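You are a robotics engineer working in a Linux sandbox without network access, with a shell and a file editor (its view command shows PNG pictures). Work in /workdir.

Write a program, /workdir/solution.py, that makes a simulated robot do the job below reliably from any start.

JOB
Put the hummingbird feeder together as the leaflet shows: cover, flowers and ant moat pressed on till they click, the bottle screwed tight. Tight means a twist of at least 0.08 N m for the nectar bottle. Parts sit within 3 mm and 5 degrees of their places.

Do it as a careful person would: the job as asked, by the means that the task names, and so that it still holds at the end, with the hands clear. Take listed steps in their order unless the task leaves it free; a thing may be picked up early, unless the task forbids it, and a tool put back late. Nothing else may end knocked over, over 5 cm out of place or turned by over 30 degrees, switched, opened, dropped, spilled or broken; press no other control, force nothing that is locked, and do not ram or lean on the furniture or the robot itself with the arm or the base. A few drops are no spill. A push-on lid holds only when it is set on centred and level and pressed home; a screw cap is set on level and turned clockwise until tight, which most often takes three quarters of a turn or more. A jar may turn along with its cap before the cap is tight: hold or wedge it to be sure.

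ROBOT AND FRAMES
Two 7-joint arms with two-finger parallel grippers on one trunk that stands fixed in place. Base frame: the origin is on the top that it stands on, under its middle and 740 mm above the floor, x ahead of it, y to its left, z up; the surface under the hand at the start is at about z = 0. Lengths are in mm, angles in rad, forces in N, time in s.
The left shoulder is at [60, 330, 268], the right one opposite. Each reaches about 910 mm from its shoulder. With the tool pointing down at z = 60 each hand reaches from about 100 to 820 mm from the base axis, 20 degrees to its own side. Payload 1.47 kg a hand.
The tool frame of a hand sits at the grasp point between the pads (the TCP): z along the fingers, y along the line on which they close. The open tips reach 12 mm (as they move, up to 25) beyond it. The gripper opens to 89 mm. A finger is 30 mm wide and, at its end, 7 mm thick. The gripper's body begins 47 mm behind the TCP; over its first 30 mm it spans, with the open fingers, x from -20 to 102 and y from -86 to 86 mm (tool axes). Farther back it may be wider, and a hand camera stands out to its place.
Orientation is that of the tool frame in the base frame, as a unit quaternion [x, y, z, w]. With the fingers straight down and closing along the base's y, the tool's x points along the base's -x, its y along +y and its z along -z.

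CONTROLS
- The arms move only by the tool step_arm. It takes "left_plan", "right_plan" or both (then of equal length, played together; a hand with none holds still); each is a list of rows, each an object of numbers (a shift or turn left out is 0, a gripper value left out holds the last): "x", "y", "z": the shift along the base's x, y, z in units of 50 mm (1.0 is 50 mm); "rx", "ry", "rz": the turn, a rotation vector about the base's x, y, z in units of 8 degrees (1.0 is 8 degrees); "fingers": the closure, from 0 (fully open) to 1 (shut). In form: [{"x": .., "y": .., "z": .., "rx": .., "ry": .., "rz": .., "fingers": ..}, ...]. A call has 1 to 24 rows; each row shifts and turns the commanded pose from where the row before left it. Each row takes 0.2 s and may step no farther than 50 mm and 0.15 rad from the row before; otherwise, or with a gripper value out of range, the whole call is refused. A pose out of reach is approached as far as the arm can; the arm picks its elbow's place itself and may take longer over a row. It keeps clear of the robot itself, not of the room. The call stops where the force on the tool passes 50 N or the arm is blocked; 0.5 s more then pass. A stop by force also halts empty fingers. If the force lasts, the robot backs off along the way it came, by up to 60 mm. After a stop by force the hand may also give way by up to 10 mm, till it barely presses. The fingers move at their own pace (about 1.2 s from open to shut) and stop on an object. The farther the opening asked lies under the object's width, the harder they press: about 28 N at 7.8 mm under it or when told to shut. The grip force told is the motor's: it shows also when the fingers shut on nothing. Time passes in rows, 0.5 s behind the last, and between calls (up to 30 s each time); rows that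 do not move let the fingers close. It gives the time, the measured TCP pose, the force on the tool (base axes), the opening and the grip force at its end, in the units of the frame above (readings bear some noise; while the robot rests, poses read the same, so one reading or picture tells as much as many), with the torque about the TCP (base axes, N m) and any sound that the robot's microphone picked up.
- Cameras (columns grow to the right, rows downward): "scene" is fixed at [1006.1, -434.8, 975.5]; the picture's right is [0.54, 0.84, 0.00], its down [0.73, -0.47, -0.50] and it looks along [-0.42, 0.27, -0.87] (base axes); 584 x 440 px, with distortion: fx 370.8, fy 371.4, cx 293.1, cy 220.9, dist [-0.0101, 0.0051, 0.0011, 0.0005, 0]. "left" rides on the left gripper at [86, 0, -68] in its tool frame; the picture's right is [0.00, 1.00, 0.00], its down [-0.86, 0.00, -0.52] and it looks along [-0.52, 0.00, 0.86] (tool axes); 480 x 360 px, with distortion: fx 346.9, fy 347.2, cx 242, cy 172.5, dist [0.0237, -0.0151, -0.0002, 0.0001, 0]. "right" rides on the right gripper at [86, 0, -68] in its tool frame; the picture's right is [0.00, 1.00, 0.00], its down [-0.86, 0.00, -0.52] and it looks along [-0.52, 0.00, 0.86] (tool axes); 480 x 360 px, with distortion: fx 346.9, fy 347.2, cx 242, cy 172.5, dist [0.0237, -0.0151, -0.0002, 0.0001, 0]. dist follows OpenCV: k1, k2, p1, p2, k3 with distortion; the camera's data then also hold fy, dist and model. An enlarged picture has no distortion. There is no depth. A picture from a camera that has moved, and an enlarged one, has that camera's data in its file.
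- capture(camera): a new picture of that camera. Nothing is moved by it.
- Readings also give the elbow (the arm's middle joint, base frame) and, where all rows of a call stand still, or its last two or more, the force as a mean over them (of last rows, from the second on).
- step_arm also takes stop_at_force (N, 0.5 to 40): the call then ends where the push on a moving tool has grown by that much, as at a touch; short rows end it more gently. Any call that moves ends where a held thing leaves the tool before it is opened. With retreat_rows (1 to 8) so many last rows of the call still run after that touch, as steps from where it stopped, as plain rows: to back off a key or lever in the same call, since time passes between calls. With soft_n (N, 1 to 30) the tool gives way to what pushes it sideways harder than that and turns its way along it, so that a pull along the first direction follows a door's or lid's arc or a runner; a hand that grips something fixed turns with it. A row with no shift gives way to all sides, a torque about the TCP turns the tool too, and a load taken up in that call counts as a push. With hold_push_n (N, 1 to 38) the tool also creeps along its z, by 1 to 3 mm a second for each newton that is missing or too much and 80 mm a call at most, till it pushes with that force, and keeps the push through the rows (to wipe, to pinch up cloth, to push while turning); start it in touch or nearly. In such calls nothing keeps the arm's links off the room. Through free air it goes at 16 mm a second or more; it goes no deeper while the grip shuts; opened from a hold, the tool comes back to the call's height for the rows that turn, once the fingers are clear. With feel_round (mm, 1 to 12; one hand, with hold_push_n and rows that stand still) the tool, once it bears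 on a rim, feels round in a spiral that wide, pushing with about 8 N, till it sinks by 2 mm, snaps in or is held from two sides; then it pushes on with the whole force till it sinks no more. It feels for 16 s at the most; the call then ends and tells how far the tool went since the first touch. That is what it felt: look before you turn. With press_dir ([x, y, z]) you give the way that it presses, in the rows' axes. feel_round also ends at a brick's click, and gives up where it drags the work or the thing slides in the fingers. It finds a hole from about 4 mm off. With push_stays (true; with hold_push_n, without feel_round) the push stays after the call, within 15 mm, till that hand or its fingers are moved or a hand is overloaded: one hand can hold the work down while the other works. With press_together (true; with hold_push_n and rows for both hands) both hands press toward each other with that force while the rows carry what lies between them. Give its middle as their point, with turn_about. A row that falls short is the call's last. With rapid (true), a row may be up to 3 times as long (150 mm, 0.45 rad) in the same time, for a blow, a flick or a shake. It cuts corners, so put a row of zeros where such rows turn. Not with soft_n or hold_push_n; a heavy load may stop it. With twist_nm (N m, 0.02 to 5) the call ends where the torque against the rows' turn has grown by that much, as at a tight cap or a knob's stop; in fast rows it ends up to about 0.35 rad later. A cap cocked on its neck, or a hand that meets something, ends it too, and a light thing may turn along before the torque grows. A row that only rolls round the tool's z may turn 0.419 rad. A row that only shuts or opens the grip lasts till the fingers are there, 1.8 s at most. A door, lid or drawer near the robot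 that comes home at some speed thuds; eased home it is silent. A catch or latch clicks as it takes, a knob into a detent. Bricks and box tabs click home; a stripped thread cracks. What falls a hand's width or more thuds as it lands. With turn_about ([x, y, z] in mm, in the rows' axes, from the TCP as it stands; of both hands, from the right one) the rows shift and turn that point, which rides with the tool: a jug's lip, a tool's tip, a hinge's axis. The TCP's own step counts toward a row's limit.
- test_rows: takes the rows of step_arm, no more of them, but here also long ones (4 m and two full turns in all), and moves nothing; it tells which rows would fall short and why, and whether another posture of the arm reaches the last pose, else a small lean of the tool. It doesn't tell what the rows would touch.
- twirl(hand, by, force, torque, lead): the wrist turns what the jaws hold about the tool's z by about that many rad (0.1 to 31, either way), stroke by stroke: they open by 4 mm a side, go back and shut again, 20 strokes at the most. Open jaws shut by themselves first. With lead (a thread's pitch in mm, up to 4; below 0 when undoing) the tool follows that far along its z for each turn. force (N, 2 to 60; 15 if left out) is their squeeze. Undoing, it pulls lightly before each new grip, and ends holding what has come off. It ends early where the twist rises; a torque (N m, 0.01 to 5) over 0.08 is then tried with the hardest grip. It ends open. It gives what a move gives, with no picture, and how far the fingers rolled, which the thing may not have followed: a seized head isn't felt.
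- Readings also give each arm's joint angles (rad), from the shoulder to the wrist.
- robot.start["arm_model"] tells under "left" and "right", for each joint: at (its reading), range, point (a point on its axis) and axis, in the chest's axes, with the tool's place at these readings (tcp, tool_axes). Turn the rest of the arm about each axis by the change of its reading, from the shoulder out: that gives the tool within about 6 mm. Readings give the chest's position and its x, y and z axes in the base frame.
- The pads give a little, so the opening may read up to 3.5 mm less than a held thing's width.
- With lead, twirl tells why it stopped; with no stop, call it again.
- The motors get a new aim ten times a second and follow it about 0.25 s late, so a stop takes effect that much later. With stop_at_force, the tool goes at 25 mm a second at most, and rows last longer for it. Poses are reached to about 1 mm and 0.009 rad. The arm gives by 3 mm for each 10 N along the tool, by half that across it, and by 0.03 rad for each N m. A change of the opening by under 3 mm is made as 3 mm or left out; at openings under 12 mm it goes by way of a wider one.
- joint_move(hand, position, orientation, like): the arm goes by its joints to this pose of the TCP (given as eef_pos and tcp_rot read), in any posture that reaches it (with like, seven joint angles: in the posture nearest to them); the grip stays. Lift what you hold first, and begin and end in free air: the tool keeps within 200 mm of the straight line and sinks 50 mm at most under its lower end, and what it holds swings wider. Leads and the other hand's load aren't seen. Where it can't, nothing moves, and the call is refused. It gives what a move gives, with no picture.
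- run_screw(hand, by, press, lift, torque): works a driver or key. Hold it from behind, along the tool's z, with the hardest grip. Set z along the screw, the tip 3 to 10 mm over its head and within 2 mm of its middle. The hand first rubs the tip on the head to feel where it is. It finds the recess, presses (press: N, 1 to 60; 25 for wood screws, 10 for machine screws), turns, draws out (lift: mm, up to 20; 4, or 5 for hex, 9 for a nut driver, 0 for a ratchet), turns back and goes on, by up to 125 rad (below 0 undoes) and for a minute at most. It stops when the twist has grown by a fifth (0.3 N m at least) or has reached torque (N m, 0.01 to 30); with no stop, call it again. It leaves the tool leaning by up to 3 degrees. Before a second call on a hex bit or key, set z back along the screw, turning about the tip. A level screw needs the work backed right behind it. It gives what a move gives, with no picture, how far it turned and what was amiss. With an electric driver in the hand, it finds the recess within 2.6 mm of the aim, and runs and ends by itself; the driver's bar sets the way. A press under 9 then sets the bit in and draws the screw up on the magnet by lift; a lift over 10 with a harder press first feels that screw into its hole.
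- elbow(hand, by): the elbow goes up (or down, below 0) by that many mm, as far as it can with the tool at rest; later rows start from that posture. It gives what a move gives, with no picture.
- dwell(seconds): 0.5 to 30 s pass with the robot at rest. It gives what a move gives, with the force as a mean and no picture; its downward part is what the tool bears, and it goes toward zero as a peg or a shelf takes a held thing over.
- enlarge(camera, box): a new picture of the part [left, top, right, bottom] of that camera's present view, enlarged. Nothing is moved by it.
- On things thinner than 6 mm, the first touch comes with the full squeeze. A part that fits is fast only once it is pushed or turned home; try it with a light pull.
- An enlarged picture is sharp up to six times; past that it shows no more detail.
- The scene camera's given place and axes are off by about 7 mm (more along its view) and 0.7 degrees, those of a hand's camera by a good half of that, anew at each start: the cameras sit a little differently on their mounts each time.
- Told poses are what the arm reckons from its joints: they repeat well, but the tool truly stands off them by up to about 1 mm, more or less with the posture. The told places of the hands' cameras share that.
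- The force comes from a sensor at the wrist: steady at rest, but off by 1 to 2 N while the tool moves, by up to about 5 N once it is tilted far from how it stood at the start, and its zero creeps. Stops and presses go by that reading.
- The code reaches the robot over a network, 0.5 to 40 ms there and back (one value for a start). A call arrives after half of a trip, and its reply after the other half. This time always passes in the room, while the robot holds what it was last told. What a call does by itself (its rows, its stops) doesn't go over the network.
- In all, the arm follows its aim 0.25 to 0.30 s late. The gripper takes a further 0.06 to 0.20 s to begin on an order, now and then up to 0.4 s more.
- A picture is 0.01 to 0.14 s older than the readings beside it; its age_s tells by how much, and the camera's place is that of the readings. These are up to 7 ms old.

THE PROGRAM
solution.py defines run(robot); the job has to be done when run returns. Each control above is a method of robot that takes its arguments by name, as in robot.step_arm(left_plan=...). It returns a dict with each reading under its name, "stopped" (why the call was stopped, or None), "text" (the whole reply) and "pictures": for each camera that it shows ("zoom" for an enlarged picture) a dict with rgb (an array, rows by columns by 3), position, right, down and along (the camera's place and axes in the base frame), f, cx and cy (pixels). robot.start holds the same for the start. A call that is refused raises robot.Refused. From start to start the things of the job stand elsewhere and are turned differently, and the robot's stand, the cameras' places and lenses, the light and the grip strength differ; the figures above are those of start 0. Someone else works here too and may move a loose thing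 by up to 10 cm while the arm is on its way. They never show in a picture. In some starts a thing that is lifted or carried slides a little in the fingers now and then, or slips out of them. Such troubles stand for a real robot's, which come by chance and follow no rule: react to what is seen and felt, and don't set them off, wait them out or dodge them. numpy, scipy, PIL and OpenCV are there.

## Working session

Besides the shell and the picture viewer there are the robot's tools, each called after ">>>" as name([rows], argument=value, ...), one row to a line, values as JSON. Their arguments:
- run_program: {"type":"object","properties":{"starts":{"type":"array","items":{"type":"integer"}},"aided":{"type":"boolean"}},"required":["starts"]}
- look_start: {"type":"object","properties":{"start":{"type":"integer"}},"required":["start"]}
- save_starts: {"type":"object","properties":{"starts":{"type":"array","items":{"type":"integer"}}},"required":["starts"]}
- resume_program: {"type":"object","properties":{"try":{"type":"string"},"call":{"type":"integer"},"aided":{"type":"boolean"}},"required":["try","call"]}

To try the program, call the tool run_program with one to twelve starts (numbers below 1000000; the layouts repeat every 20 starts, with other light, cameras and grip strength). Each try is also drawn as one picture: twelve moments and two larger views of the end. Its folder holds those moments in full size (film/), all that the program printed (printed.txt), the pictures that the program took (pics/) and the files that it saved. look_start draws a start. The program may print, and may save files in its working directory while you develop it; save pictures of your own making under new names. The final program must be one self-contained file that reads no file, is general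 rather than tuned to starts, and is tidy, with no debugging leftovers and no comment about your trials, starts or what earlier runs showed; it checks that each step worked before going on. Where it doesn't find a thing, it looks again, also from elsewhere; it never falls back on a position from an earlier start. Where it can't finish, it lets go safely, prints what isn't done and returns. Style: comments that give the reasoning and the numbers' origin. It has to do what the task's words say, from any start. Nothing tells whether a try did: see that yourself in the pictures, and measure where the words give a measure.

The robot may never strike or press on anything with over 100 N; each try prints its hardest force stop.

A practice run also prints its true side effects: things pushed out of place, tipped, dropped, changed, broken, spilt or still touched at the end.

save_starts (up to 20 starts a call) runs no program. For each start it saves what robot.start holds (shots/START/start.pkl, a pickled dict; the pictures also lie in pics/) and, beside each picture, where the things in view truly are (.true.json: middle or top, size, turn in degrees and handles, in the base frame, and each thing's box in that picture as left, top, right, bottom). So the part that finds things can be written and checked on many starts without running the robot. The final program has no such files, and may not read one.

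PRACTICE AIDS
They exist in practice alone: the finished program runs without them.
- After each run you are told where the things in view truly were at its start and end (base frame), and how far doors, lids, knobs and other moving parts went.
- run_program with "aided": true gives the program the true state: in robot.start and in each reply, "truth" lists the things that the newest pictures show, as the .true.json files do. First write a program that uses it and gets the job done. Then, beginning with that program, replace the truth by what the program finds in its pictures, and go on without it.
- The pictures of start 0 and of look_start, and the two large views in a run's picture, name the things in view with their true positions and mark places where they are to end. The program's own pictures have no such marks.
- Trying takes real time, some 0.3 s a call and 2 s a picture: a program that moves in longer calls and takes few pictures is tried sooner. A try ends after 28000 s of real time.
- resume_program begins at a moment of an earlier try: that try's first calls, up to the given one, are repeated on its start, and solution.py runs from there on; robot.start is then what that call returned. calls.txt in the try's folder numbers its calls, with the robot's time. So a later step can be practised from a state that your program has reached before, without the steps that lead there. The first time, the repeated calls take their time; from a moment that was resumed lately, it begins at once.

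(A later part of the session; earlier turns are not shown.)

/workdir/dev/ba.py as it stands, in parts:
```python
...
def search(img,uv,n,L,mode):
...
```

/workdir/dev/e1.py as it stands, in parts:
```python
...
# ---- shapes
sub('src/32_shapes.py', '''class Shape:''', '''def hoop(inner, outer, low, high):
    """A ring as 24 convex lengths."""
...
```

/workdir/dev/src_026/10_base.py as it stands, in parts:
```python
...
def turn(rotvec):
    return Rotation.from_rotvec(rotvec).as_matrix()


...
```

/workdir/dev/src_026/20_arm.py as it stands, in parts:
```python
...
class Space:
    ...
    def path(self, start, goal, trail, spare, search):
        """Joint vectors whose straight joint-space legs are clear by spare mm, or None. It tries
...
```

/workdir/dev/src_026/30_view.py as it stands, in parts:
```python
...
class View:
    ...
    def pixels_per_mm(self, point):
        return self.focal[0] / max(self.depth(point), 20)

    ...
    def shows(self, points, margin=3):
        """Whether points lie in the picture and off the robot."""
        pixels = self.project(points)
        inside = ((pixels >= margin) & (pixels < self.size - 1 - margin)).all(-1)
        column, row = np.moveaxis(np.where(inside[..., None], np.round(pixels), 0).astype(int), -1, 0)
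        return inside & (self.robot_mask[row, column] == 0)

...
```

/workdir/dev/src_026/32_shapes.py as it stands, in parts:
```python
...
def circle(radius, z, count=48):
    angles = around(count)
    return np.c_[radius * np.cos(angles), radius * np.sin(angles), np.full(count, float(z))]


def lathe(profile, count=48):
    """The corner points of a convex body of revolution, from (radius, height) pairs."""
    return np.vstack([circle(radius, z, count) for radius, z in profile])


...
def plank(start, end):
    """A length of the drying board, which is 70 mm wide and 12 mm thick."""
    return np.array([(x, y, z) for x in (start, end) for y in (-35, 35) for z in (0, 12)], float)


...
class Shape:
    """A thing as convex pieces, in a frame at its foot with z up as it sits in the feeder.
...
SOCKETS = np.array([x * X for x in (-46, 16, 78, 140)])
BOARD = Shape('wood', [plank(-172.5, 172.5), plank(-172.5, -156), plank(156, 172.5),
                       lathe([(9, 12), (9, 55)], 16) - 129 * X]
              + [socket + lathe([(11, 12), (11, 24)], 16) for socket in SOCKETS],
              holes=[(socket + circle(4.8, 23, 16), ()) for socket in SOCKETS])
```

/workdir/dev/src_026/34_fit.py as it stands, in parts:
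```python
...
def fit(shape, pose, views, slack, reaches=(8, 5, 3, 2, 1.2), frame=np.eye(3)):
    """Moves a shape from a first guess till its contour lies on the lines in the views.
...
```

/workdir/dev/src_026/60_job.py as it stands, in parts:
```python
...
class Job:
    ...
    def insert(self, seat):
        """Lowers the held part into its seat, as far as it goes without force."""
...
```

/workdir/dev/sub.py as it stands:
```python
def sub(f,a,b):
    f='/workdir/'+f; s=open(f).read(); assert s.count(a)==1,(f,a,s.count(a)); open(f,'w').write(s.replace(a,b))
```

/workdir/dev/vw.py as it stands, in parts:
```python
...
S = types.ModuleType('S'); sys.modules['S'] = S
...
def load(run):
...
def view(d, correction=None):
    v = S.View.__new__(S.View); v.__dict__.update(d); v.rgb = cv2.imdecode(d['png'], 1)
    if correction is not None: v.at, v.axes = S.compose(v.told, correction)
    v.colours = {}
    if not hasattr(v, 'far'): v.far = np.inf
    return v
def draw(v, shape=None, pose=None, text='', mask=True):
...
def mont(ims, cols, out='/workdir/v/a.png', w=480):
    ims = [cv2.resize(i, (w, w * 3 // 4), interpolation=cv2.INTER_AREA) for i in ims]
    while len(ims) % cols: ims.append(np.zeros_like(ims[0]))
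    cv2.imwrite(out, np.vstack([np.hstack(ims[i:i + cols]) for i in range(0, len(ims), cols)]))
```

View /workdir/v/a.png

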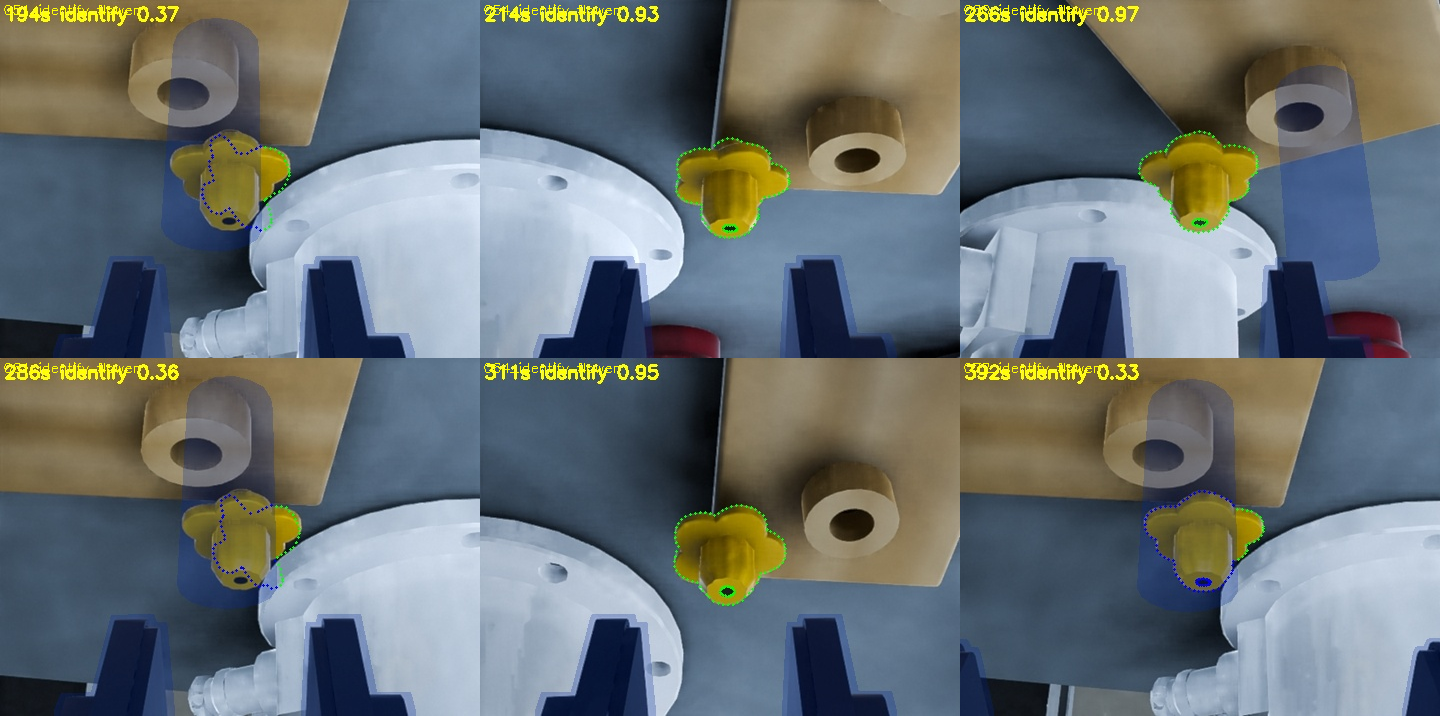

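```bash
cd /workdir; grep -H BOARD runs/026_start*/log.txt runs/017_start*/log.txt | cut -c6-120; grep -i board v/truth.txt | head -3; cat src/34_fit.py; cat dev/vw.py
```

```text
026_start0/log.txt: 36.6 BOARD [ 162.  -110.    27.5] 0 ['0.30', '0.19']
026_start0/log.txt:111.0 BOARD [ 167.4 -109.8   27.5] 0 ['0.89', '0.52']
026_start1/log.txt: 34.8 BOARD [ 152.1 -111.8   27.5] 0 ['0.87', '0.61']
026_start12/log.txt: 36.2 BOARD [ -49.9 -122.2   27.5] 144 ['0.58', '0.52']
026_start14/log.txt: 33.9 BOARD [271.9 514.9  27.5] -93 ['0.62', '0.91']
026_start15/log.txt: 35.2 BOARD [244.4 299.2  27.5] -90 ['0.57', '0.75']
026_start16/log.txt: 32.5 BOARD [ 152.7 -111.7   27.5] -0 ['0.78', '0.49']
026_start17/log.txt: 40.6 BOARD [244.2 537.9  27.5] -100 ['0.56', '0.84']
026_start2/log.txt: 37.2 BOARD [194.9 537.9  27.5] -84 ['0.43', '0.57']
026_start3/log.txt: 33.0 BOARD [ 124.4 -111.7   27.5] -0 ['0.72', '0.65']
026_start4/log.txt: 36.4 BOARD [214.4 537.6  27.5] -93 ['0.66', '0.91']
026_start5/log.txt: 34.9 BOARD [176.3 500.8  27.5] -94 ['0.64', '0.89']
026_start9/log.txt: 35.5 BOARD [238.4 498.8  27.5] -90 ['0.55', '0.88']
017_start10/log.txt: 34.9 BOARD [241.1 497.9  27.5] -90 ['0.56', '0.92']
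017_start11/log.txt: 34.1 BOARD [742.  110.   27.5] 0 ['0.31', '0.32']
017_start11/log.txt:216.3 BOARD [748.8 111.   27.5] -180 ['0.61', '0.98']
017_start12/log.txt: 35.6 BOARD [ -51.3 -123.1   27.5] 145 ['0.61', '0.55']
017_start13/log.txt: 37.8 BOARD [237.4 603.7  27.5] -77 ['0.43', '0.55']
017_start14/log.txt: 33.0 BOARD [271.4 514.6  27.5] -93 ['0.69', '0.95']
017_start15/log.txt: 33.0 BOARD [245.1 299.1  27.5] -90 ['0.51', '0.68']
017_start16/log.txt: 33.9 BOARD [ 153.  -112.3   27.5] -0 ['0.79', '0.49']
017_start17/log.txt: 41.0 BOARD [244.6 538.   27.5] -100 ['0.48', '0.83']
017_start18/log.txt: 36.0 BOARD [ 199.4 -110.6   27.5] 0 ['0.82', '0.54']
017_start19/log.txt: 39.7 BOARD [240.  498.   27.5] -90 ['0.64', '0.90']
017_start8/log.txt: 34.0 BOARD [757.4 230.7  27.5] 173 ['0.90', '0.71']
017_start9/log.txt: 35.9 BOARD [237.9 498.6  27.5] -90 ['0.66', '0.98']
   ing board [153, -109, 28] [345, 70, 55] 0 0 
   ing board [153, -110, 28] [345, 70, 55] 0 0 
   ing board [194, 539, 28] [345, 70, 55] -85 0 


# ---------------------------------------------------------------- fitting shapes to pictures

def edge_normals(corners):
    along = unit(np.roll(corners, -1, 0) - corners)
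    return along[:, ::-1] * (1, -1)


def outside_by(corners, pixels):
    """How many pixels each point lies outside a convex outline; below zero inside."""
    normals = edge_normals(corners)
    return (pixels @ normals.T - (corners * normals).sum(1)).max(1)


def contour(shape, pose, view, spacing):
    """Points on the lines that the shape shows from this camera, about spacing pixels apart.

    Returns their places in the shape's frame, the lines' normals in the picture (pointing off the
    shape's colour), and each one's kind: 0 outline, 1 hole, 2 stripe."""
    camera = (view.at - pose[0]) @ pose[1]

    def traced(points, step):
        pixels = view.project(pose[0] + points @ pose[1].T)
        hull = outline_of(pixels)
        corners, ends = pixels[hull], np.c_[points, pixels][np.r_[hull, hull[0]]]
        run = np.r_[0, np.cumsum(np.linalg.norm(np.diff(ends[:, 3:], axis=0), axis=1) + 1e-6)]
        stops = np.interp(np.arange(step / 2, run[-1] + step / 2, step), run, np.arange(len(run)))
        side = np.minimum(stops.astype(int), len(hull) - 1)
        samples = ends[side] + (ends[side + 1] - ends[side]) * (stops - side)[:, None]
        return corners, samples[:, :3], samples[:, 3:], edge_normals(corners)[side]

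    found = []

    def keep(trace, wanted, sign, kind):
        found.append(np.c_[trace[1], sign * trace[3], np.full(len(trace[1]), kind)][wanted])

    def clear_of(trace, others):
        return np.all([outside_by(other[0], trace[2]) > 0.5 for other in others] + [trace[2][:, 0] < 1e9], 0)

    pieces = [traced(piece, spacing) for piece in shape.pieces]
    for trace in pieces:
        keep(trace, clear_of(trace, [other for other in pieces if other is not trace]), 1, 0)
    for points, hiders in shape.holes:
        if unit(camera - points[0])[2] > 0.2:
            trace = traced(points, spacing / 3)
            keep(trace, clear_of(trace, [pieces[i] for i in hiders]), -1, 1)
    for points in shape.stripes:
        trace = traced(points, spacing)
        keep(trace, (unit(trace[1] * (1, 1, 0)) * unit(camera - trace[1])).sum(1) > 0.25, 1, 2)
    found = np.vstack(found)
    return found[:, :3], found[:, 3:5], found[:, 5]


def matches(shape, pose, view, reach, colour):
    """Looks up to reach mm to both sides of the shape's contour for the picture's own lines.

    Returns the contour points that the picture can show, for each the normal of the plane through
    the camera and the line that was found, and how clear that line is, from 0 to 1."""
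    scale = view.pixels_per_mm(pose[0] + pose[1] @ shape.centre)
    local, normals, kinds = contour(shape, pose, view, np.clip(shape.size * scale / 45, 2, 8))
    points = pose[0] + local @ pose[1].T
    shown = view.shows(points)
    if shown.sum() < 8:
        return np.zeros((0, 3)), np.zeros((0, 3)), np.zeros(0)
    local, normals, kinds, pixels = local[shown], normals[shown], kinds[shown], view.project(points[shown])
    half = int(max(reach * scale, 2)) + 1
    steps = np.arange(-half - 4, half + 5)
    across = pixels[:, None] + steps[:, None] * normals[:, None]
    logs, tint = view.sample(view.logs, across), view.sample(colour, across)
    middle = np.arange(4, len(steps) - 4)
    # An edge is a change of colour; it counts fully where the part's own colour ends there.
    linear = np.exp(logs / 2)
    change = np.linalg.norm(linear[:, middle + 1] - linear[:, middle - 1], axis=-1)
    fall = logs[:, middle - 3] - logs[:, middle + 3]
    if shape.colour == 'dark':
        ending = np.clip(-2 * fall.min(-1), 0, 1)  # a ratio, which also holds in deep shade
    else:
        ending = np.maximum(tint[:, middle - 3] - tint[:, middle + 3], (kinds[:, None] == 1) * fall.max(-1)).clip(0, 1)
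    clear = np.tanh(change / 0.8) * (0.15 + 0.85 * np.tanh(ending / 0.4))
    # A stripe is a narrow dip in the green.
    dip = np.clip(np.minimum(logs[:, middle - 4, 1], logs[:, middle + 4, 1]) - logs[:, middle, 1], 0, None)
    change = np.where(kinds[:, None] == 2, dip, change)
    clear = np.where(kinds[:, None] == 2, np.tanh(dip / 0.2), clear)
    padded = np.pad(change, ((0, 0), (1, 1)), constant_values=np.inf)
    peaks = (change >= padded[:, :-2]) & (change >= padded[:, 2:])
    best = np.argmax(peaks * clear * np.exp(-0.5 * (steps[middle] / half) ** 2), 1).clip(1, len(middle) - 2)
    each = np.arange(len(best))
    before, top, after = (change[each, best + i] for i in (-1, 0, 1))
    offset = steps[middle][best] + np.clip((after - before) / (2 * (2 * top - before - after) + 1e-6), -1, 1)
    hits = pixels + offset[:, None] * normals
    planes = unit(np.cross(view.rays(hits), view.rays(hits + normals[:, ::-1] * (1, -1))))
    return local, planes, (peaks * clear)[each, best]


def fit(shape, pose, views, slack, reaches=(8, 5, 3, 2, 1.2), frame=np.eye(3)):
    """Moves a shape from a first guess till its contour lies on the lines in the views.

    slack: how far the guess may be off, as three shifts and three turns in the axes of frame.
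    Returns the pose and the share of the contour that the worst of the views bears out."""
    colours = [view.colour(shape.colour) for view in views]
    (start, first_rotation), rotation = pose, pose[1]
    centre = first = start + rotation @ shape.centre
    hold = np.kron(np.eye(2), frame.T) / np.array(slack, float)[:, None]
    for reach in reaches:
        found = [matches(shape, (centre - rotation @ shape.centre, rotation), view, reach, colour)
                 for view, colour in zip(views, colours)]
        local, planes, clear = (np.concatenate(column) for column in zip(*found))
        which = np.repeat(np.arange(len(views)), [len(each[0]) for each in found])
        cameras = np.array([view.at for view in views])[which]
        pixel = np.array([1 / view.pixels_per_mm(centre) for view in views])[which]
        for narrowing in (0.6, 0.3, 0.2, 0.2):
            arms = (local - shape.centre) @ rotation.T
            misses = (planes * (centre + arms - cameras)).sum(1)
            spread = np.maximum(reach * narrowing, 0.7 * pixel)
            # Neighbouring points share their errors, so together they weigh as about 30 would.
            weights = clear / (1 + (misses / spread) ** 2) ** 2 / spread ** 2 * 30 * len(views) / max(len(local), 30)
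            slopes = np.c_[planes, np.cross(arms, planes)]
            moved = hold @ np.r_[centre - first, turn_between(first_rotation, rotation)]
            step = np.linalg.solve(slopes.T * weights @ slopes + hold.T @ hold,
                                   -slopes.T @ (weights * misses) - hold.T @ moved)
            centre, rotation = centre + step[:3], turn(step[3:]) @ rotation
    borne = np.minimum(clear / 0.5, 1) * (np.abs(misses) < 0.35 + shape.size / 300 + pixel)
    share = min(borne[which == i].sum() / max((which == i).sum(), 25) for i in range(len(views)))
    return (centre - rotation @ shape.centre, rotation), float(share)
"""loads views.pkl of a run into View objects of the present source"""
import pickle, glob, types, numpy as np, cv2, sys
np.set_printoptions(precision=2, suppress=True, linewidth=200)
S = types.ModuleType('S'); sys.modules['S'] = S
exec(compile(''.join(open(f).read() for f in sorted(glob.glob('/workdir/src/*.py'))), 'S', 'exec'), S.__dict__)
def load(run):
    views, fits = {}, []
    with open(f'/workdir/runs/{run}/views.pkl', 'rb') as f:
        while True:
            try: k, d = pickle.load(f)
            except Exception: break
            if k == 'view': views[d['id']] = d
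            else: fits.append(d)
    return views, fits
def view(d, correction=None):
    v = S.View.__new__(S.View); v.__dict__.update(d); v.rgb = cv2.imdecode(d['png'], 1)
    if correction is not None: v.at, v.axes = S.compose(v.told, correction)
    v.colours = {}
    if not hasattr(v, 'far'): v.far = np.inf
    return v
def draw(v, shape=None, pose=None, text='', mask=True):
    im = np.ascontiguousarray(v.rgb[:, :, ::-1]).copy()
    if mask: im[v.robot_mask > 0] = im[v.robot_mask > 0] * 0.75 + (40, 10, 0)
    if shape is not None:
        loc = S.contour(shape, pose, v, 5)[0]; W = pose[0] + loc @ pose[1].T
        for u, ok in zip(v.project(W), v.shows(W)):
            if abs(u).max() < 3000: cv2.circle(im, tuple(np.round(u * 8).astype(int).tolist()), 8, (0, 255, 0) if ok else (255, 0, 0), -1, shift=3)
    cv2.putText(im, text, (4, 20), 0, .6, (0, 255, 255), 2)
    return im
def mont(ims, cols, out='/workdir/v/a.png', w=480):
    ims = [cv2.resize(i, (w, w * 3 // 4), interpolation=cv2.INTER_AREA) for i in ims]
    while len(ims) % cols: ims.append(np.zeros_like(ims[0]))
    cv2.imwrite(out, np.vstack([np.hstack(ims[i:i + cols]) for i in range(0, len(ims), cols)]))
```

```bash
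cd /workdir && cat src/30_view.py src/36_find.py
```

```text
# ---------------------------------------------------------------- pictures

# A hand camera's nominal place and axes (right, down, along) in its tool frame.
CAMERA_MOUNT = vec(86.6, 0, -67.5), turn(-0.5437 * Y) @ turn(np.pi / 2 * Z)
NO_CORRECTION = np.zeros(3), np.eye(3)


def told_pose(picture):
    axes = np.c_[picture['right'], picture['down'], picture['along']]
    return np.array(picture['position'], float), Rotation.from_matrix(axes).as_matrix()


def outline_of(pixels):
    """Indices of the convex hull's corners, clockwise on the screen."""
    return cv2.convexHull(pixels.astype('f4'), returnPoints=False)[:, 0]


def fill(mask, pixels):
    cv2.fillConvexPoly(mask, np.round(np.clip(pixels[outline_of(pixels)], -3e4, 3e4)).astype('i4'), 1)


class View:
    """One picture of a hand's camera, freed of distortion, with the robot as it stood."""

    def __init__(self, picture, hand, correction, balls, mount, width):
        self.hand, self.balls, self.width, self.colours = hand, balls, width, {}
        self.far = np.inf  # the distance of what it was taken for; nothing behind that can hide it
        self.told = told_pose(picture)
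        self.tool = compose(self.told, invert(mount))
        self.at, self.axes = compose(self.told, correction)
        self.focal = vec(picture['f'], picture.get('fy', picture['f']))
        self.middle = vec(picture['cx'], picture['cy'])
        self.rgb = np.asarray(picture['rgb'], 'u1')
        self.size = np.array(self.rgb.shape[1::-1])
        if np.any(picture.get('dist', 0)):
            maps = cv2.initUndistortRectifyMap(self.lens(), np.array(picture['dist'], float), None,
                                               self.lens(), tuple(self.size), cv2.CV_32FC1)
            self.rgb = cv2.remap(self.rgb, *maps, cv2.INTER_CUBIC, borderMode=cv2.BORDER_REPLICATE)

    def lens(self):
        return np.vstack([np.c_[np.diag(self.focal), self.middle], Z])

    def depth(self, points):
        return (points - self.at) @ self.axes[:, 2]

    def project(self, points):
        local = (points - self.at) @ self.axes
        return local[..., :2] / np.maximum(local[..., 2:], 5) * self.focal + self.middle

    def rays(self, pixels):
        flat = (np.asarray(pixels) - self.middle) / self.focal
        return np.concatenate([flat, np.ones(flat.shape[:-1] + (1,))], -1) @ self.axes.T

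    def ground(self, pixels, height):
        rays = self.rays(pixels)
        return self.at + rays * (height - self.at[2]) / np.minimum(rays[..., 2:], -0.02)

    def pixels_per_mm(self, point):
        return self.focal[0] / max(self.depth(point), 20)

    def sample(self, image, pixels):
        pixels = pixels.astype('f4')
        return cv2.remap(image, pixels[..., 0], pixels[..., 1], cv2.INTER_LINEAR, borderMode=cv2.BORDER_REPLICATE)

    def shows(self, points, margin=3):
        """Whether points lie in the picture and off the robot."""
        pixels = self.project(points)
        inside = ((pixels >= margin) & (pixels < self.size - 1 - margin)).all(-1)
        column, row = np.moveaxis(np.where(inside[..., None], np.round(pixels), 0).astype(int), -1, 0)
        return inside & (self.robot_mask[row, column] == 0)

    @cached_property
    def robot_mask(self):
        """Where the robot may be. The camera's own fingers are drawn exactly, the rest as balls."""
        mask = np.zeros(self.rgb.shape[:2], 'u1')
        for piece in fingers_shape(self.width).pieces:
            fill(mask, self.project(self.tool[0] + piece @ self.tool[1].T))
        grow = 2 * int(0.7 * self.pixels_per_mm(self.tool[0])) + 3
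        mask = cv2.dilate(mask, np.ones((grow, grow), 'u1'))
        balls = [MAST_BALLS] + [self.balls[hand][:8 if hand == self.hand else None] for hand in HANDS]
        for *centre, radius in np.vstack(balls):
            if radius + 10 < self.depth(centre) < self.far + radius / 2:
                ring = circle(radius, 0, 12) @ swing(Z, centre - self.at).T
                fill(mask, self.project(centre + ring))
        return mask

    @cached_property
    def logs(self):
        """Log colours, in which a colour cast is a mere offset. The 12 tames the grain in the dark."""
        return np.log(cv2.GaussianBlur(self.rgb.astype('f4'), (0, 0), 0.8) + 12)

    def tints(self, logs):
        """Magenta against green, and green against blue, both zero on the grey that prevails."""
        mix = np.array([[1, 0], [-2, 1], [1, -1]], 'f4')
        grey = (np.abs(self.logs @ mix) < (0.2, 0.35)).all(-1) & (self.logs[..., 1] > np.log(60))
        tints = logs @ mix
        return np.moveaxis(tints - (np.median(tints[grey], axis=0) if grey.sum() > 500 else 0), -1, 0)

    def yellowness(self):
        """Strong light bleaches yellow to the tint of wood. So the camera's squeeze of the
        highlights is undone, and brightness counts too, by weights that part the two best."""
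        logs = self.logs - np.log(277 - np.exp(self.logs))
        magenta, yellow = self.tints(logs)
        return np.minimum(1.2 * yellow - 1.05 * magenta + 0.7 * logs[..., 1] - 1.3, 2 * yellow - 0.3)

    def colour(self, name):
        """How much each pixel looks like a colour, from 0 to 1. The divisors are what the palest,
        gleaming spots of a thing of that colour still reach."""
        if name not in self.colours:
            magenta, yellow = self.tints(self.logs)
            light = self.logs.max(-1)
            dark = np.percentile(light, 80) - light
            self.colours[name] = np.clip({
                'dark': lambda: dark / 3,
                'red': lambda: magenta / 0.6,
                'yellow': self.yellowness,
                'pink': lambda: magenta / 0.12 * (magenta < 0.7) * (yellow > -0.2) * (dark < 1),
                'wood': lambda: (magenta + 2 * yellow - 0.1) / 0.3 * (magenta < 0.1),
                'grey': lambda: (np.abs(magenta) < 0.12) * (np.abs(yellow) < 0.2) * 1.0,
            }[name](), 0, 1).astype('f4')
        return self.colours[name]

    def hide(self, shape, pose, margin=1.5, before=None):
        """Takes what a thing covers out of the picture: all of it, or its pieces before a point."""
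        for piece in shape.screens:
            points = pose[0] + piece @ pose[1].T
            middle = points.mean(0)
            if self.depth(middle) > 20 and (before is None or (
                    points[:, 2].max() > before[2] + 3 and (middle - before)[:2] @ (self.at - before)[:2] > 0)):
                fill(self.robot_mask, self.project(points + margin * unit(points - middle)))


# ---------------------------------------------------------------- finding things on the table

REACHED = (-330, -930), (1030, 930)  # the corners of all that the arms can get at
CELL = 20.0


def stereo_points(first, second):
    """Points in the room from two views side by side, wherever both show the same marking."""
    right = unit(second.at - first.at)
    along = unit(first.axes[:, 2] - first.axes[:, 2] @ right * right)
    span, focal = 96, first.focal[0]  # 96 px of disparity reach as near as 220 mm
    columns, rows = np.meshgrid(np.arange(-span, first.size[0]), np.arange(first.size[1]))
    rays = (along + (columns[..., None] - first.middle[0]) / focal * right
            + (rows[..., None] - first.middle[1]) / focal * np.cross(along, right))
    greys = [view.sample(view.logs.mean(-1), view.project(view.at + 500 * rays)) for view in (first, second)]
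    matcher = cv2.StereoSGBM_create(0, span, 7, 200, 1200, 1, 0, 15, 80, 1)
    shift = matcher.compute(*(np.clip((grey - 2.4) * 80, 0, 255).astype('u1') for grey in greys)) / 16
    slopes = [cv2.Sobel(grey, cv2.CV_32F, 1, 0) / 8 for grey in
              (greys[0], first.sample(greys[1], np.dstack([columns + span - shift, rows])))]
    both, one, two = (cv2.blur(a * b, (7, 7)) for a, b in (slopes, slopes[:1] * 2, slopes[1:] * 2))
    good = (shift > 5) & (np.abs(slopes[0]) > 0.03) & (both > 0.9 * np.sqrt(np.abs(one * two)))
    points = first.at + rays[good] * focal * length(second.at - first.at) / shift[good, None]
    return points[first.shows(points, 6) & second.shows(points, 6)]


def leaflet_corners(points):
    """The corners of the sloping plane that holds most of the tall points, from the table up."""
    points = points[:: max(1, len(points) // 4000)]
    random, best = np.random.default_rng(0), np.zeros(len(points), bool)
    for _ in range(300 if len(points) > 300 else 0):
        first = points[random.integers(len(points))]
        near = np.linalg.norm(points - first, axis=1) < 300
        normal = unit(np.cross(*(random.choice(points[near], 2) - first)))
        on_it = near & (np.abs((points - first) @ normal) < 7)
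        if 0.25 < abs(normal[2]) < 0.93 and on_it.sum() > best.sum() and points[on_it, 2].std() > 15:
            best = on_it
    if not best.any():
        return None
    for _ in range(2):
        middle = points[best].mean(0)
        normal = np.linalg.svd(points[best] - middle, full_matrices=False)[2][2]
        best = (np.abs((points - middle) @ normal) < 8) & (np.linalg.norm(points - middle, axis=1) < 300)
    across = unit(np.cross(Z, normal))
    up = np.cross(normal, across)
    # The print ends about 12 mm short of the card's edges.
    left, right = np.percentile((points[best] - middle) @ across, (0.5, 99.5)) + (-15, 15)
    top = np.percentile((points[best] - middle) @ up, 99.5) + 20
    return np.array([middle + a * across + b * up for a, b in
                     ((left, -middle[2] / up[2]), (right, -middle[2] / up[2]), (right, top), (left, top))])


def leaflet_columns(corners):
    """Columns under the card and under its stand, which reaches 25 mm past the upper edge."""
    across, up = corners[1] - corners[0], corners[3] - corners[0]
    wide, deep, radius = length(across), length(up[:2]), 14
    return np.array([(*(corners[0] + across * a / wide + up * b / deep)[:2], radius, up[2] * min(b + 6, deep) / deep)
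                     for a in np.linspace(radius - 3, wide - radius + 3, int(wide / 18))
                     for b in np.arange(radius - 3, deep + 25 - radius / 2, 16)])


def cell_columns(points):
    """Columns over the cells that hold many points and have such neighbours: no chance matches."""
    cells, which, counts = np.unique(np.round(points[:, :2] / CELL), axis=0, return_inverse=True, return_counts=True)
    columns = np.array([(*cells[i] * CELL, CELL * 0.7, np.sort(points[which.ravel() == i, 2])[-6] + 10)
                        for i in np.flatnonzero(counts >= 15)]).reshape(-1, 4)
    alike = (np.abs(columns[:, None] - columns) < (1.5 * CELL, 1.5 * CELL, 1, 90)).all(-1)
    return columns[alike.sum(1) >= 3]


def tall_things(pairs):
    """The leaflet's corners, if it was seen, and columns for it and for all else that is tall."""
    points = np.vstack([stereo_points(*pair) for pair in pairs])
    points = points[(points[:, 2] > TALL) & ((points[:, :2] > REACHED[0]) & (points[:, :2] < REACHED[1])).all(1)]
    robot = np.vstack([MAST_BALLS] + [pairs[0][0].balls[hand][:5] for hand in HANDS])
    points = points[ball_gaps(points[:, None], 0, robot) > 45]
    corners = leaflet_corners(points)
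    if corners is None:
        return None, cell_columns(points)
    card = leaflet_columns(corners)
    rest = cell_columns(points)
    beside = np.linalg.norm(rest[:, None, :2] - card[:, :2], axis=-1).min(1, initial=99) > 2 * CELL
    return corners, np.vstack([card, rest[beside]])


def dark_lines(dark):
    """Of a map of darkness with pixels of about 4 mm, what is narrow: not the floor or a shadow."""
    return np.minimum(cv2.morphologyEx(dark, cv2.MORPH_TOPHAT, np.ones((11, 11), 'u1')) / 0.1, 1)


class TopView:
    """Views straightened onto a plane at about the parts' height and blended into one map."""

    STEP = 4.0

    def __init__(self, views, leaflet, low, high, height=18.0):
        x, y = np.meshgrid(*(np.arange(a, b, self.STEP) for a, b in zip(low, high)))
        self.points = np.dstack([x, y, np.full(x.shape, height)])
        self.views, self.weights, self.maps = views, [], {}
        for view in views:
            printed = np.zeros(view.rgb.shape[:2], 'u1')
            if leaflet is not None:
                # The leaflet's pictures show the same parts. Only what is before the camera is drawn.
                steps = np.linspace(0, 1, 30)[:, None]
                rim = np.vstack([a + steps * (b - a) for a, b in zip(leaflet, np.roll(leaflet, 1, 0))])
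                if (view.depth(rim) > 30).sum() > 3:
                    fill(printed, view.project(rim[view.depth(rim) > 30]))
            seen = view.shows(self.points) & (view.sample(printed, view.project(self.points)) == 0)
            self.weights.append((seen * (500 / np.linalg.norm(self.points - view.at, axis=-1)) ** 4).astype('f4'))
        self.seen = (sum(self.weights) > 0.05).astype('f4')

    def blend(self, colour):
        if colour not in self.maps:
            total = sum(weight * view.sample(view.colour(colour), view.project(self.points))
                        for view, weight in zip(self.views, self.weights))
            image = total / (sum(self.weights) + 1e-6) * self.seen
            self.maps[colour] = dark_lines(image) if colour == 'dark' else image
        return self.maps[colour]

    def vouch_for(self, place, radius):
        """Lets the surroundings of a place count as table, whatever their colour."""
        near = np.linalg.norm((self.points - place)[..., :2], axis=-1) < radius
        self.maps['grey'] = np.maximum(self.blend('grey'), near * self.seen)

    def band(self, image, inner, outer, least_seen, half=0.0, angle=0.0):
        """Round each place, the mean of an image between two distances from a line 2 half long.
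        Where less than the least share of that band was seen, the unseen counts as zero."""
        steps = np.arange(-int((half + outer) / self.STEP), int((half + outer) / self.STEP) + 1) * self.STEP
        u, v = turn(-angle * Z)[:2, :2] @ np.reshape(np.meshgrid(steps, steps), (2, -1))
        distance = np.hypot(np.maximum(np.abs(u) - half, 0), v).reshape(len(steps), -1)
        kernel = ((distance >= inner) & (distance <= outer)).astype('f4')
        total, seen = (cv2.filter2D(each, -1, kernel / kernel.sum(), borderType=cv2.BORDER_CONSTANT)
                       for each in (image, self.seen))
        return total / np.maximum(seen, least_seen)

    def places(self, bands, half=0.0):
        """The spots (score, place, angle) that best match a pattern of bands (colour, inner and
        outer radius, weight), best first. Only those with grey round them are on this table."""
        angles = around(2 + 2 * int(half / 4))[:1 + int(half / 4)]
        scores = np.array([sum(weight * self.band(self.blend(colour), inner, outer, 0.6 if weight > 0 else 0.2, half, angle)
                               for colour, inner, outer, weight in bands) for angle in angles])
        size = bands[0][2]
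        best = scores.max(0) * np.clip(self.band(self.blend('grey'), size + 15, size + 60, 0.33) / 0.45, 0, 1)
        spots = []
        while best.max() > 0.12 and len(spots) < 8:
            at = np.unravel_index(best.argmax(), best.shape)
            spots.append((float(best[at]), self.points[at], angles[scores[(slice(None), *at)].argmax()]))
            best[np.linalg.norm(self.points - self.points[at], axis=-1) < 2 * size + half] = 0
        return spots


def silhouette_guesses(shape, rests, view, near, within):
    """Slides the shape's silhouette in each resting pose over the picture, up to within mm from a
    place. Returns the poses where they cover most of the colour and least else, best first."""
    shrink = min(1.0, 48 / (shape.size * view.pixels_per_mm(near)))
    colour, hidden = (cv2.resize(image, None, fx=shrink, fy=shrink, interpolation=cv2.INTER_AREA)
                      for image in (view.colour(shape.colour), view.robot_mask))
    gain = np.where(hidden, -0.1, (dark_lines(colour) if shape.colour == 'dark' else colour) - 0.5).astype('f4')
    pixel, slide, half = view.project(near), int(within * view.pixels_per_mm(near) * shrink) + 1, 34
    corner = np.round(pixel * shrink) - half - slide
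    window = cv2.warpAffine(gain, np.c_[np.eye(2), -corner], (2 * (half + slide) + 1,) * 2, borderValue=-0.2)
    guesses = []
    for rest in rests:
        height = shape.middle(rest)[2]
        at = view.ground(pixel, height) - rest[1] @ shape.centre
        stamp = np.zeros((2 * half + 1,) * 2, 'u1')
        for piece in shape.screens:
            fill(stamp, (view.project(at + piece @ rest[1].T) - pixel) * shrink + half)
        scores = cv2.matchTemplate(window, stamp.astype('f4'), cv2.TM_CCORR)
        _, score, _, best = cv2.minMaxLoc(scores)
        centre = view.ground((corner + best + half + 0.5) / shrink - 0.5, height)
        guesses.append((score, (centre - rest[1] @ shape.centre, rest[1])))
    return [pose for _, pose in sorted(guesses, key=lambda guess: -guess[0])]


def tilt_of(pose):
    return angle_between(pose[1][:, 2], Z)


def measure(shape, guess, view, floors):
    """Fits a thing that lies about. floors(place) gives the heights that it can lie on there.

    One picture tells distance and a slight tilt poorly. So the thing is taken to rest on a floor
    as guessed, unless it fits clearly better leaning, or even lying on something unknown."""
    loose, share = fit(shape, guess, [view], (8, 8, 3, 0.12, 0.12, 0.3))
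    found = [(loose, share - 0.2)]
    starts = [(guess, guess[1], 0.003, 0.0), (loose, loose[1], 0.03, 0.1)]
    if length(shape.middle(loose) - shape.middle(guess)) > 4:
        starts.append((loose, guess[1], 0.003, 0.0))
    for near, rotation, lean, doubt in starts:
        middle = shape.middle(near)
        for floor in floors(middle):
            height = shape.middle(shape.standing(rotation, middle, floor))[2]
            start = shape.standing(rotation, view.ground(view.project(middle), height), floor)
            pose, share = fit(shape, start, [view], (8, 8, 0.4, lean, lean, 0.3))
            found.append((pose, share - doubt))
    return best_of((pose, share - 0.3 * (shape.lowest(pose) < -3)) for pose, share in found)


def measure_held(shape, guess, view):
    """Fits a held thing, in the tool frame. It counts as slid only if that fits well and clearly
    better: among the fingers' edges and shadows a poor fit is found almost anywhere."""
    def fitted(start, slack, reaches):
        pose, share = fit(shape, compose(view.tool, start), [view], slack, reaches, view.tool[1])
        return compose(invert(view.tool), pose), share

    firm = fitted(guess, (1.5, 0.5, 1.5, 0.005, 0.02, 0.02), (3, 2, 1.2))
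    if firm[1] > 0.93:
        return firm
    pads = (tip_reach(view.width) - 10) * Z
    slides = [(5 * way, np.eye(3)) for way in (0 * X, X, -X, Z, -Z)]
    slides += [(pads - turn(by * Y) @ pads, turn(by * Y)) for by in both_ways(0.15, 0.35)]
    slack = 4, 1, 4, 0.03, 0.15, 0.05
    slid = best_of(fitted(compose(slide, guess), slack, (8, 5, 3, 2, 1.2)) for slide in slides)
    return slid if slid[1] > max(firm[1] + 0.07, 0.83) else firm


def shown_share(shape, pose, view):
    return view.shows(pose[0] + contour(shape, pose, view, 4)[0] @ pose[1].T).mean()


def recognise(kind, view, near, floors, within=35):
    """The pose and share of the best fit to a part that lies within some mm of a place. A fit that
    is mostly hidden counts for less: a few stray edges would bear it out."""
    guesses = []
    for rests in kind.rests:
        poses = [kind.shape.standing(rest, near, floors(near)[0]) for rest in rests]
        guesses += silhouette_guesses(kind.shape, poses, view, near, within)[:kind.tries]

    def judged(guess):
        pose, share = measure(kind.shape, guess, view, floors)
        return pose, share * min(1, shown_share(kind.shape, pose, view) / 0.6)

    best = best_of(map(judged, guesses))
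    if kind.shape.stripes:  # they look the same end for end
        flipped = 2 * np.vstack(kind.shape.stripes).mean(0), turn(np.pi * X)
        best = best_of([best, judged(compose(best[0], flipped))])
    return best


def spokes_turned(pose, view):
    """The ring's pose with its x axis along one of its six spokes, which the outline doesn't show."""
    points = pose[0] + circle(74, 11, 180) @ pose[1].T
    light = view.sample(view.logs.max(-1), view.project(points)[None])[0]
    thin = np.clip(np.minimum(np.roll(light, 3), np.roll(light, -3)) - light, 0, 0.3) * view.shows(points)
    return pose[0], pose[1] @ turn(np.angle(thin @ np.exp(6j * around(180))) / 6 * Z)
```

```bash
cd /workdir/dev && cat > b1.py <<'E'
from vw import *
import re,time
def board0(run):
    L=open(f'/workdir/runs/{run}/log.txt').read()
    m=re.search(r'SPOT board \[(.*?)\] v(\d+)',L); b=re.search(r'BOARD \[(.*?)\] (\S+)',L)
    return np.array(m[1].split(),float),int(m[2]),np.radians(float(b[2]))
ims=[]
for run in sys.argv[1:]:
    V,F=load(run); c,last,yaw=board0(run)
    views=[view(V[i]) for i in range(1,last+1) if 'survey' in V[i]['where'] and 'calibrate' not in V[i]['where'] and 'enlarge' not in V[i]['where']]
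    R=S.turn(yaw*S.Z); sock=c+S.SOCKETS@R.T
    views.sort(key=lambda v:-v.shows(sock).sum()*v.pixels_per_mm(sock[1]))
    at=c*(1,1,0); out=[]; t0=time.time()
    for end in (0,np.pi):
        for d in (-45,-30,-15,0,15,30,45):
            p,s=S.fit(S.BOARD,(at+d*R[:,0],R@S.turn(end*S.Z)),views[:3],(10,10,.2,.002,.002,.05),(14,10,6,4,3))
            out.append((s,end,d,p))
    print(run,'%.1fs'%(time.time()-t0),[t['centre'] for d in V.values() for t in d['truth'] if 'board' in t['name']][:1])
    print('  ',' '.join('%.2f@%.0f'%(s,(p[0]-at)@R[:,0]) for s,e,d,p in out[:7]),'|',' '.join('%.2f@%.0f'%(s,(p[0]-at)@R[:,0]) for s,e,d,p in out[7:]),max(out,key=lambda o:o[0])[3][0])
    ims+=[draw(v,S.BOARD,max(out,key=lambda o:o[0])[3],run) for v in views[:3]]
mont(ims[:9],3)
E
python3 b1.py 026_start12 026_start3 026_start0 026_start2 017_start11 017_start13 026_start15 026_start16 017_start8
```

```text
026_start12 0.8s [[-65.0, -116.0, 28.0]]
   0.52@-39 0.48@-31 0.61@-21 0.58@-3 0.59@22 0.61@23 0.63@40 | 0.52@-51 0.49@-36 0.51@-7 0.52@-7 0.61@10 0.54@28 0.57@54 [-84.67 -96.84  -0.01]
026_start3 0.8s [[110.0, -108.0, 28.0]]
   0.71@-56 0.61@-26 0.91@-10 0.72@6 0.72@7 0.59@35 0.77@52 | 0.83@-40 0.74@-24 0.74@-24 0.65@7 0.86@22 0.84@22 0.70@38 [ 107.89 -111.41   -0.05]
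026_start0 0.8s [[153.0, -109.0, 28.0]]
   0.39@-52 0.14@-24 0.30@-8 0.30@-8 0.49@9 0.16@31 0.31@54 | 0.24@-38 0.22@-37 0.32@-20 0.19@4 0.29@24 0.27@25 0.39@41 [ 171.1  -111.9     0.01]
026_start2 0.8s [[194.0, 539.0, 28.0]]
   0.48@-54 0.35@-25 0.58@-9 0.58@-9 0.50@8 0.43@32 0.48@53 | 0.59@-38 0.59@-38 0.49@-22 0.42@7 0.58@24 0.57@24 0.48@40 [192.11 567.38  -0.02]
017_start11 0.8s [[748.0, 110.0, 28.0]]
   0.38@-39 0.35@-23 0.36@-23 0.31@-4 0.39@23 0.34@31 0.37@39 | 0.29@-53 0.28@-33 0.37@-7 0.32@9 0.32@9 0.34@26 0.30@49 [765.21 111.93  -0.01]
017_start13 0.8s [[238.0, 605.0, 28.0]]
   0.42@-55 0.47@-19 0.52@-7 0.53@-7 0.50@6 0.42@32 0.56@54 | 0.48@-37 0.52@-36 0.42@-23 0.39@7 0.52@25 0.53@25 0.45@38 [250.93 545.15  -0.03]
026_start15 0.8s [[240.0, 298.0, 28.0]]
   0.55@-51 0.61@-21 0.79@-6 0.76@-5 0.57@11 0.54@29 0.57@41 | 0.59@-48 0.74@-35 0.59@-19 0.57@6 0.64@14 0.77@27 0.59@43 [243.72 299.71  -0.02]
026_start16 0.9s [[153.0, -110.0, 28.0]]
   0.56@-51 0.41@-28 0.79@-5 0.78@-5 0.56@11 0.44@33 0.60@56 | 0.65@-35 0.65@-35 0.64@-19 0.49@-3 0.71@27 0.71@27 0.50@43 [ 152.6  -111.71   -0.03]
017_start8 0.8s [[756.0, 232.0, 28.0]]
   0.78@-49 0.59@-31 0.90@-3 0.90@-3 0.80@13 0.60@38 0.62@42 | 0.83@-33 0.83@-33 0.80@-17 0.71@9 0.90@29 0.90@29 0.81@45 [757.44 230.71  -0.02]
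```

View /workdir/v/a.png

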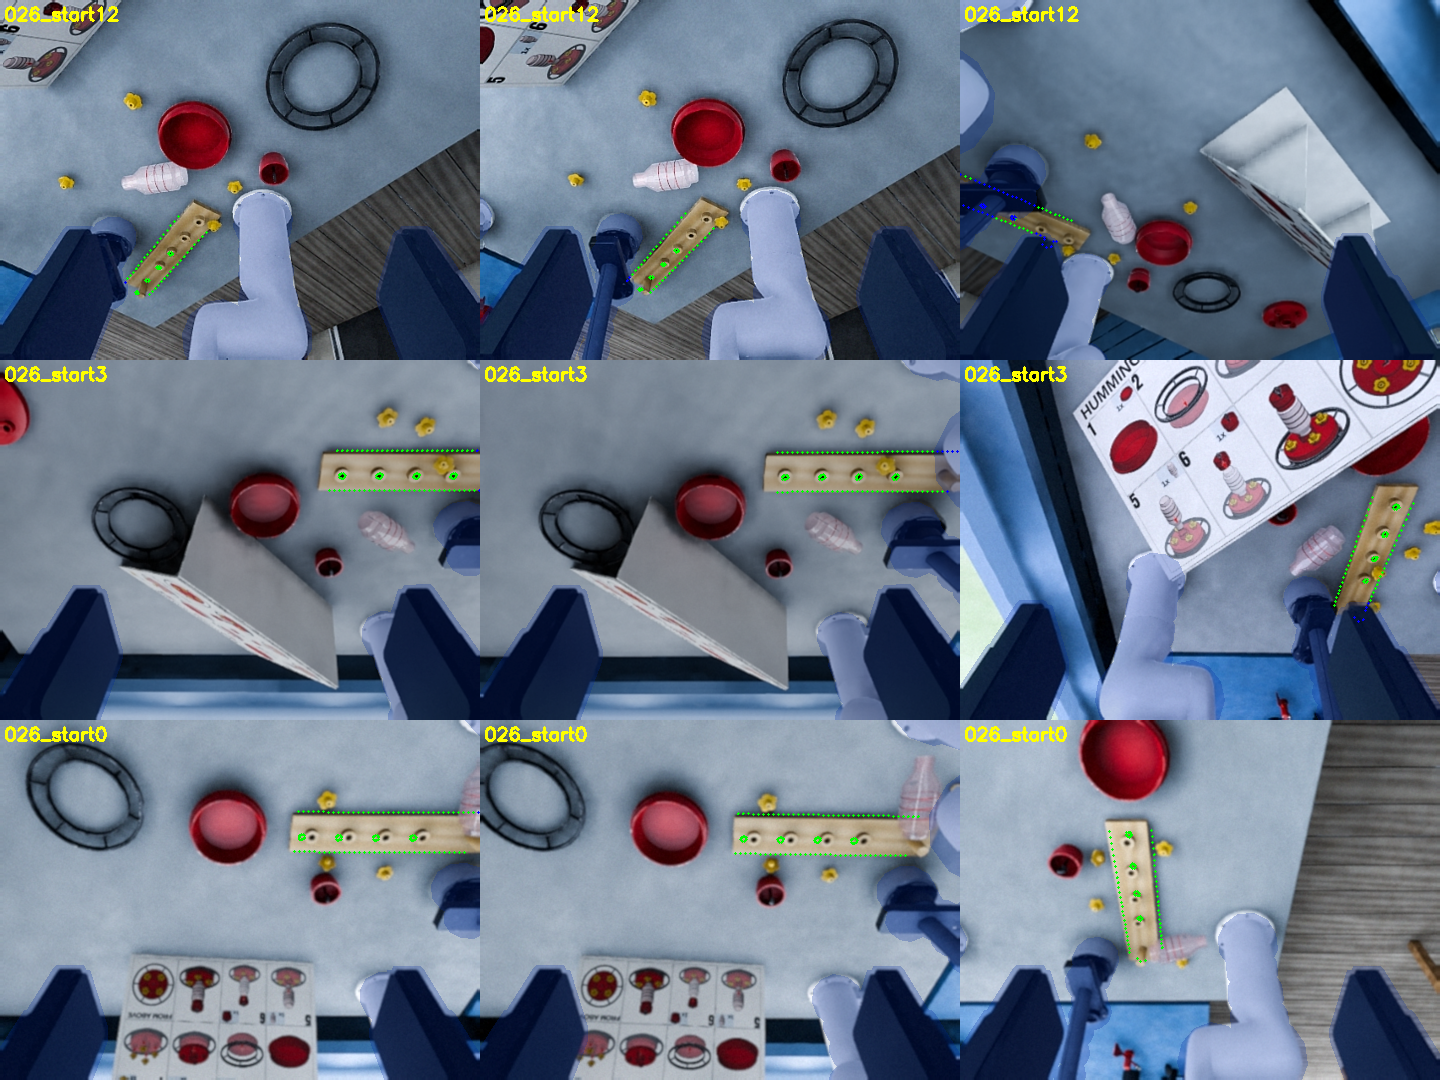

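```bash
cd /workdir && cat > /tmp/e.py <<'E'
import sys; sys.path.insert(0,'dev')
from sub import sub
sub('src/32_shapes.py','''BOARD = Shape('wood', [plank(-172.5, 172.5), plank(-172.5, -156), plank(156, 172.5),
                       lathe([(9, 12), (9, 55)], 16) - 129 * X]
              + [socket + lathe([(11, 12), (11, 24)], 16) for socket in SOCKETS],
              holes=[(socket + circle(4.8, 23, 16), ()) for socket in SOCKETS])
''','''BOARD = Shape('wood', [plank(-172.5, 172.5), lathe([(9, 12), (9, 55)], 16) - 129 * X]
              + [socket + lathe([(11, 12), (11, 24)], 16) for socket in SOCKETS],
              holes=[(socket + circle(4.8, 23, 16), ()) for socket in SOCKETS],
              wires=[plank(-172.5, -156), plank(156, 172.5)])  # so that columns fill its corners
''')
E
python3 /tmp/e.py; cd dev; python3 b1.py 026_start12 026_start3 026_start0 026_start2 017_start11 017_start13 026_start15 026_start16 017_start8; grep calib ../runs/026_start{0,12,2}/log.txt | cut -c1-100
```

```text
026_start12 0.7s [[-65.0, -116.0, 28.0]]
   0.44@-39 0.45@-31 0.54@-21 0.40@2 0.58@11 0.45@19 0.56@40 | 0.48@-51 0.43@-36 0.44@-7 0.38@1 0.65@10 0.46@19 0.52@54 [ -60.21 -114.34   -0.04]
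026_start3 0.7s [[110.0, -108.0, 28.0]]
   0.65@-55 0.58@-26 0.89@-10 0.91@-10 0.64@7 0.52@34 0.68@52 | 0.76@-40 0.68@-24 0.67@-11 0.67@-11 0.75@22 0.72@22 0.62@38 [ 107.8  -111.41   -0.04]
026_start0 0.7s [[153.0, -109.0, 28.0]]
   0.35@-52 0.14@-29 0.32@-8 0.34@-8 0.39@9 0.16@30 0.26@54 | 0.23@-38 0.22@-37 0.25@-8 0.29@-5 0.23@24 0.23@25 0.35@41 [ 171.09 -111.88    0.01]
026_start2 0.7s [[194.0, 539.0, 28.0]]
   0.45@-54 0.37@-25 0.59@-9 0.60@-9 0.47@8 0.38@32 0.43@53 | 0.55@-38 0.55@-38 0.47@-11 0.46@-11 0.50@24 0.50@24 0.41@40 [194.96 538.03  -0.04]
017_start11 0.7s [[748.0, 110.0, 28.0]]
   0.33@-39 0.31@-23 0.32@-23 0.37@7 0.35@12 0.32@31 0.36@39 | 0.25@-53 0.29@-33 0.35@-7 0.35@9 0.37@9 0.24@29 0.32@48 [749.46 111.93  -0.01]
017_start13 0.6s [[238.0, 605.0, 28.0]]
   0.40@-53 0.33@-33 0.60@-8 0.54@-7 0.45@6 0.38@32 0.53@53 | 0.46@-37 0.50@-37 0.44@-14 0.44@-9 0.44@25 0.47@25 0.42@38 [236.75 605.29  -0.04]
026_start15 0.7s [[240.0, 298.0, 28.0]]
   0.53@-50 0.54@-21 0.72@-5 0.71@-5 0.48@11 0.48@29 0.52@41 | 0.51@-48 0.64@-35 0.57@-5 0.59@-4 0.55@14 0.67@27 0.52@43 [243.84 299.13  -0.02]
026_start16 0.7s [[153.0, -110.0, 28.0]]
   0.55@-51 0.38@-28 0.78@-5 0.78@-5 0.53@11 0.37@32 0.39@48 | 0.55@-35 0.54@-35 0.56@-19 0.56@-5 0.47@18 0.60@27 0.44@43 [ 152.76 -111.72   -0.02]
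017_start8 0.7s [[756.0, 232.0, 28.0]]
   0.69@-49 0.54@-30 0.94@-3 0.94@-3 0.70@13 0.56@38 0.55@43 | 0.71@-33 0.71@-33 0.70@-17 0.69@-2 0.59@20 0.76@29 0.70@45 [757.28 230.73  -0.02]
../runs/026_start0/log.txt:  7.2 calib left [-0.7 -1.4 -6.2] 1.00
../runs/026_start0/log.txt: 23.7 calib right [ 1.2 -2.2  4.6] 1.00
../runs/026_start12/log.txt:  5.0 calib left [ 2.3  2.2 -2.9] 1.00
../runs/026_start12/log.txt: 21.8 calib right [-1.1  3.7  4. ] 0.99
../runs/026_start2/log.txt:  7.2 calib left [-1.4 -4.  -1.7] 0.93
../runs/026_start2/log.txt: 23.8 calib right [3.  1.4 9.3] 1.00
```

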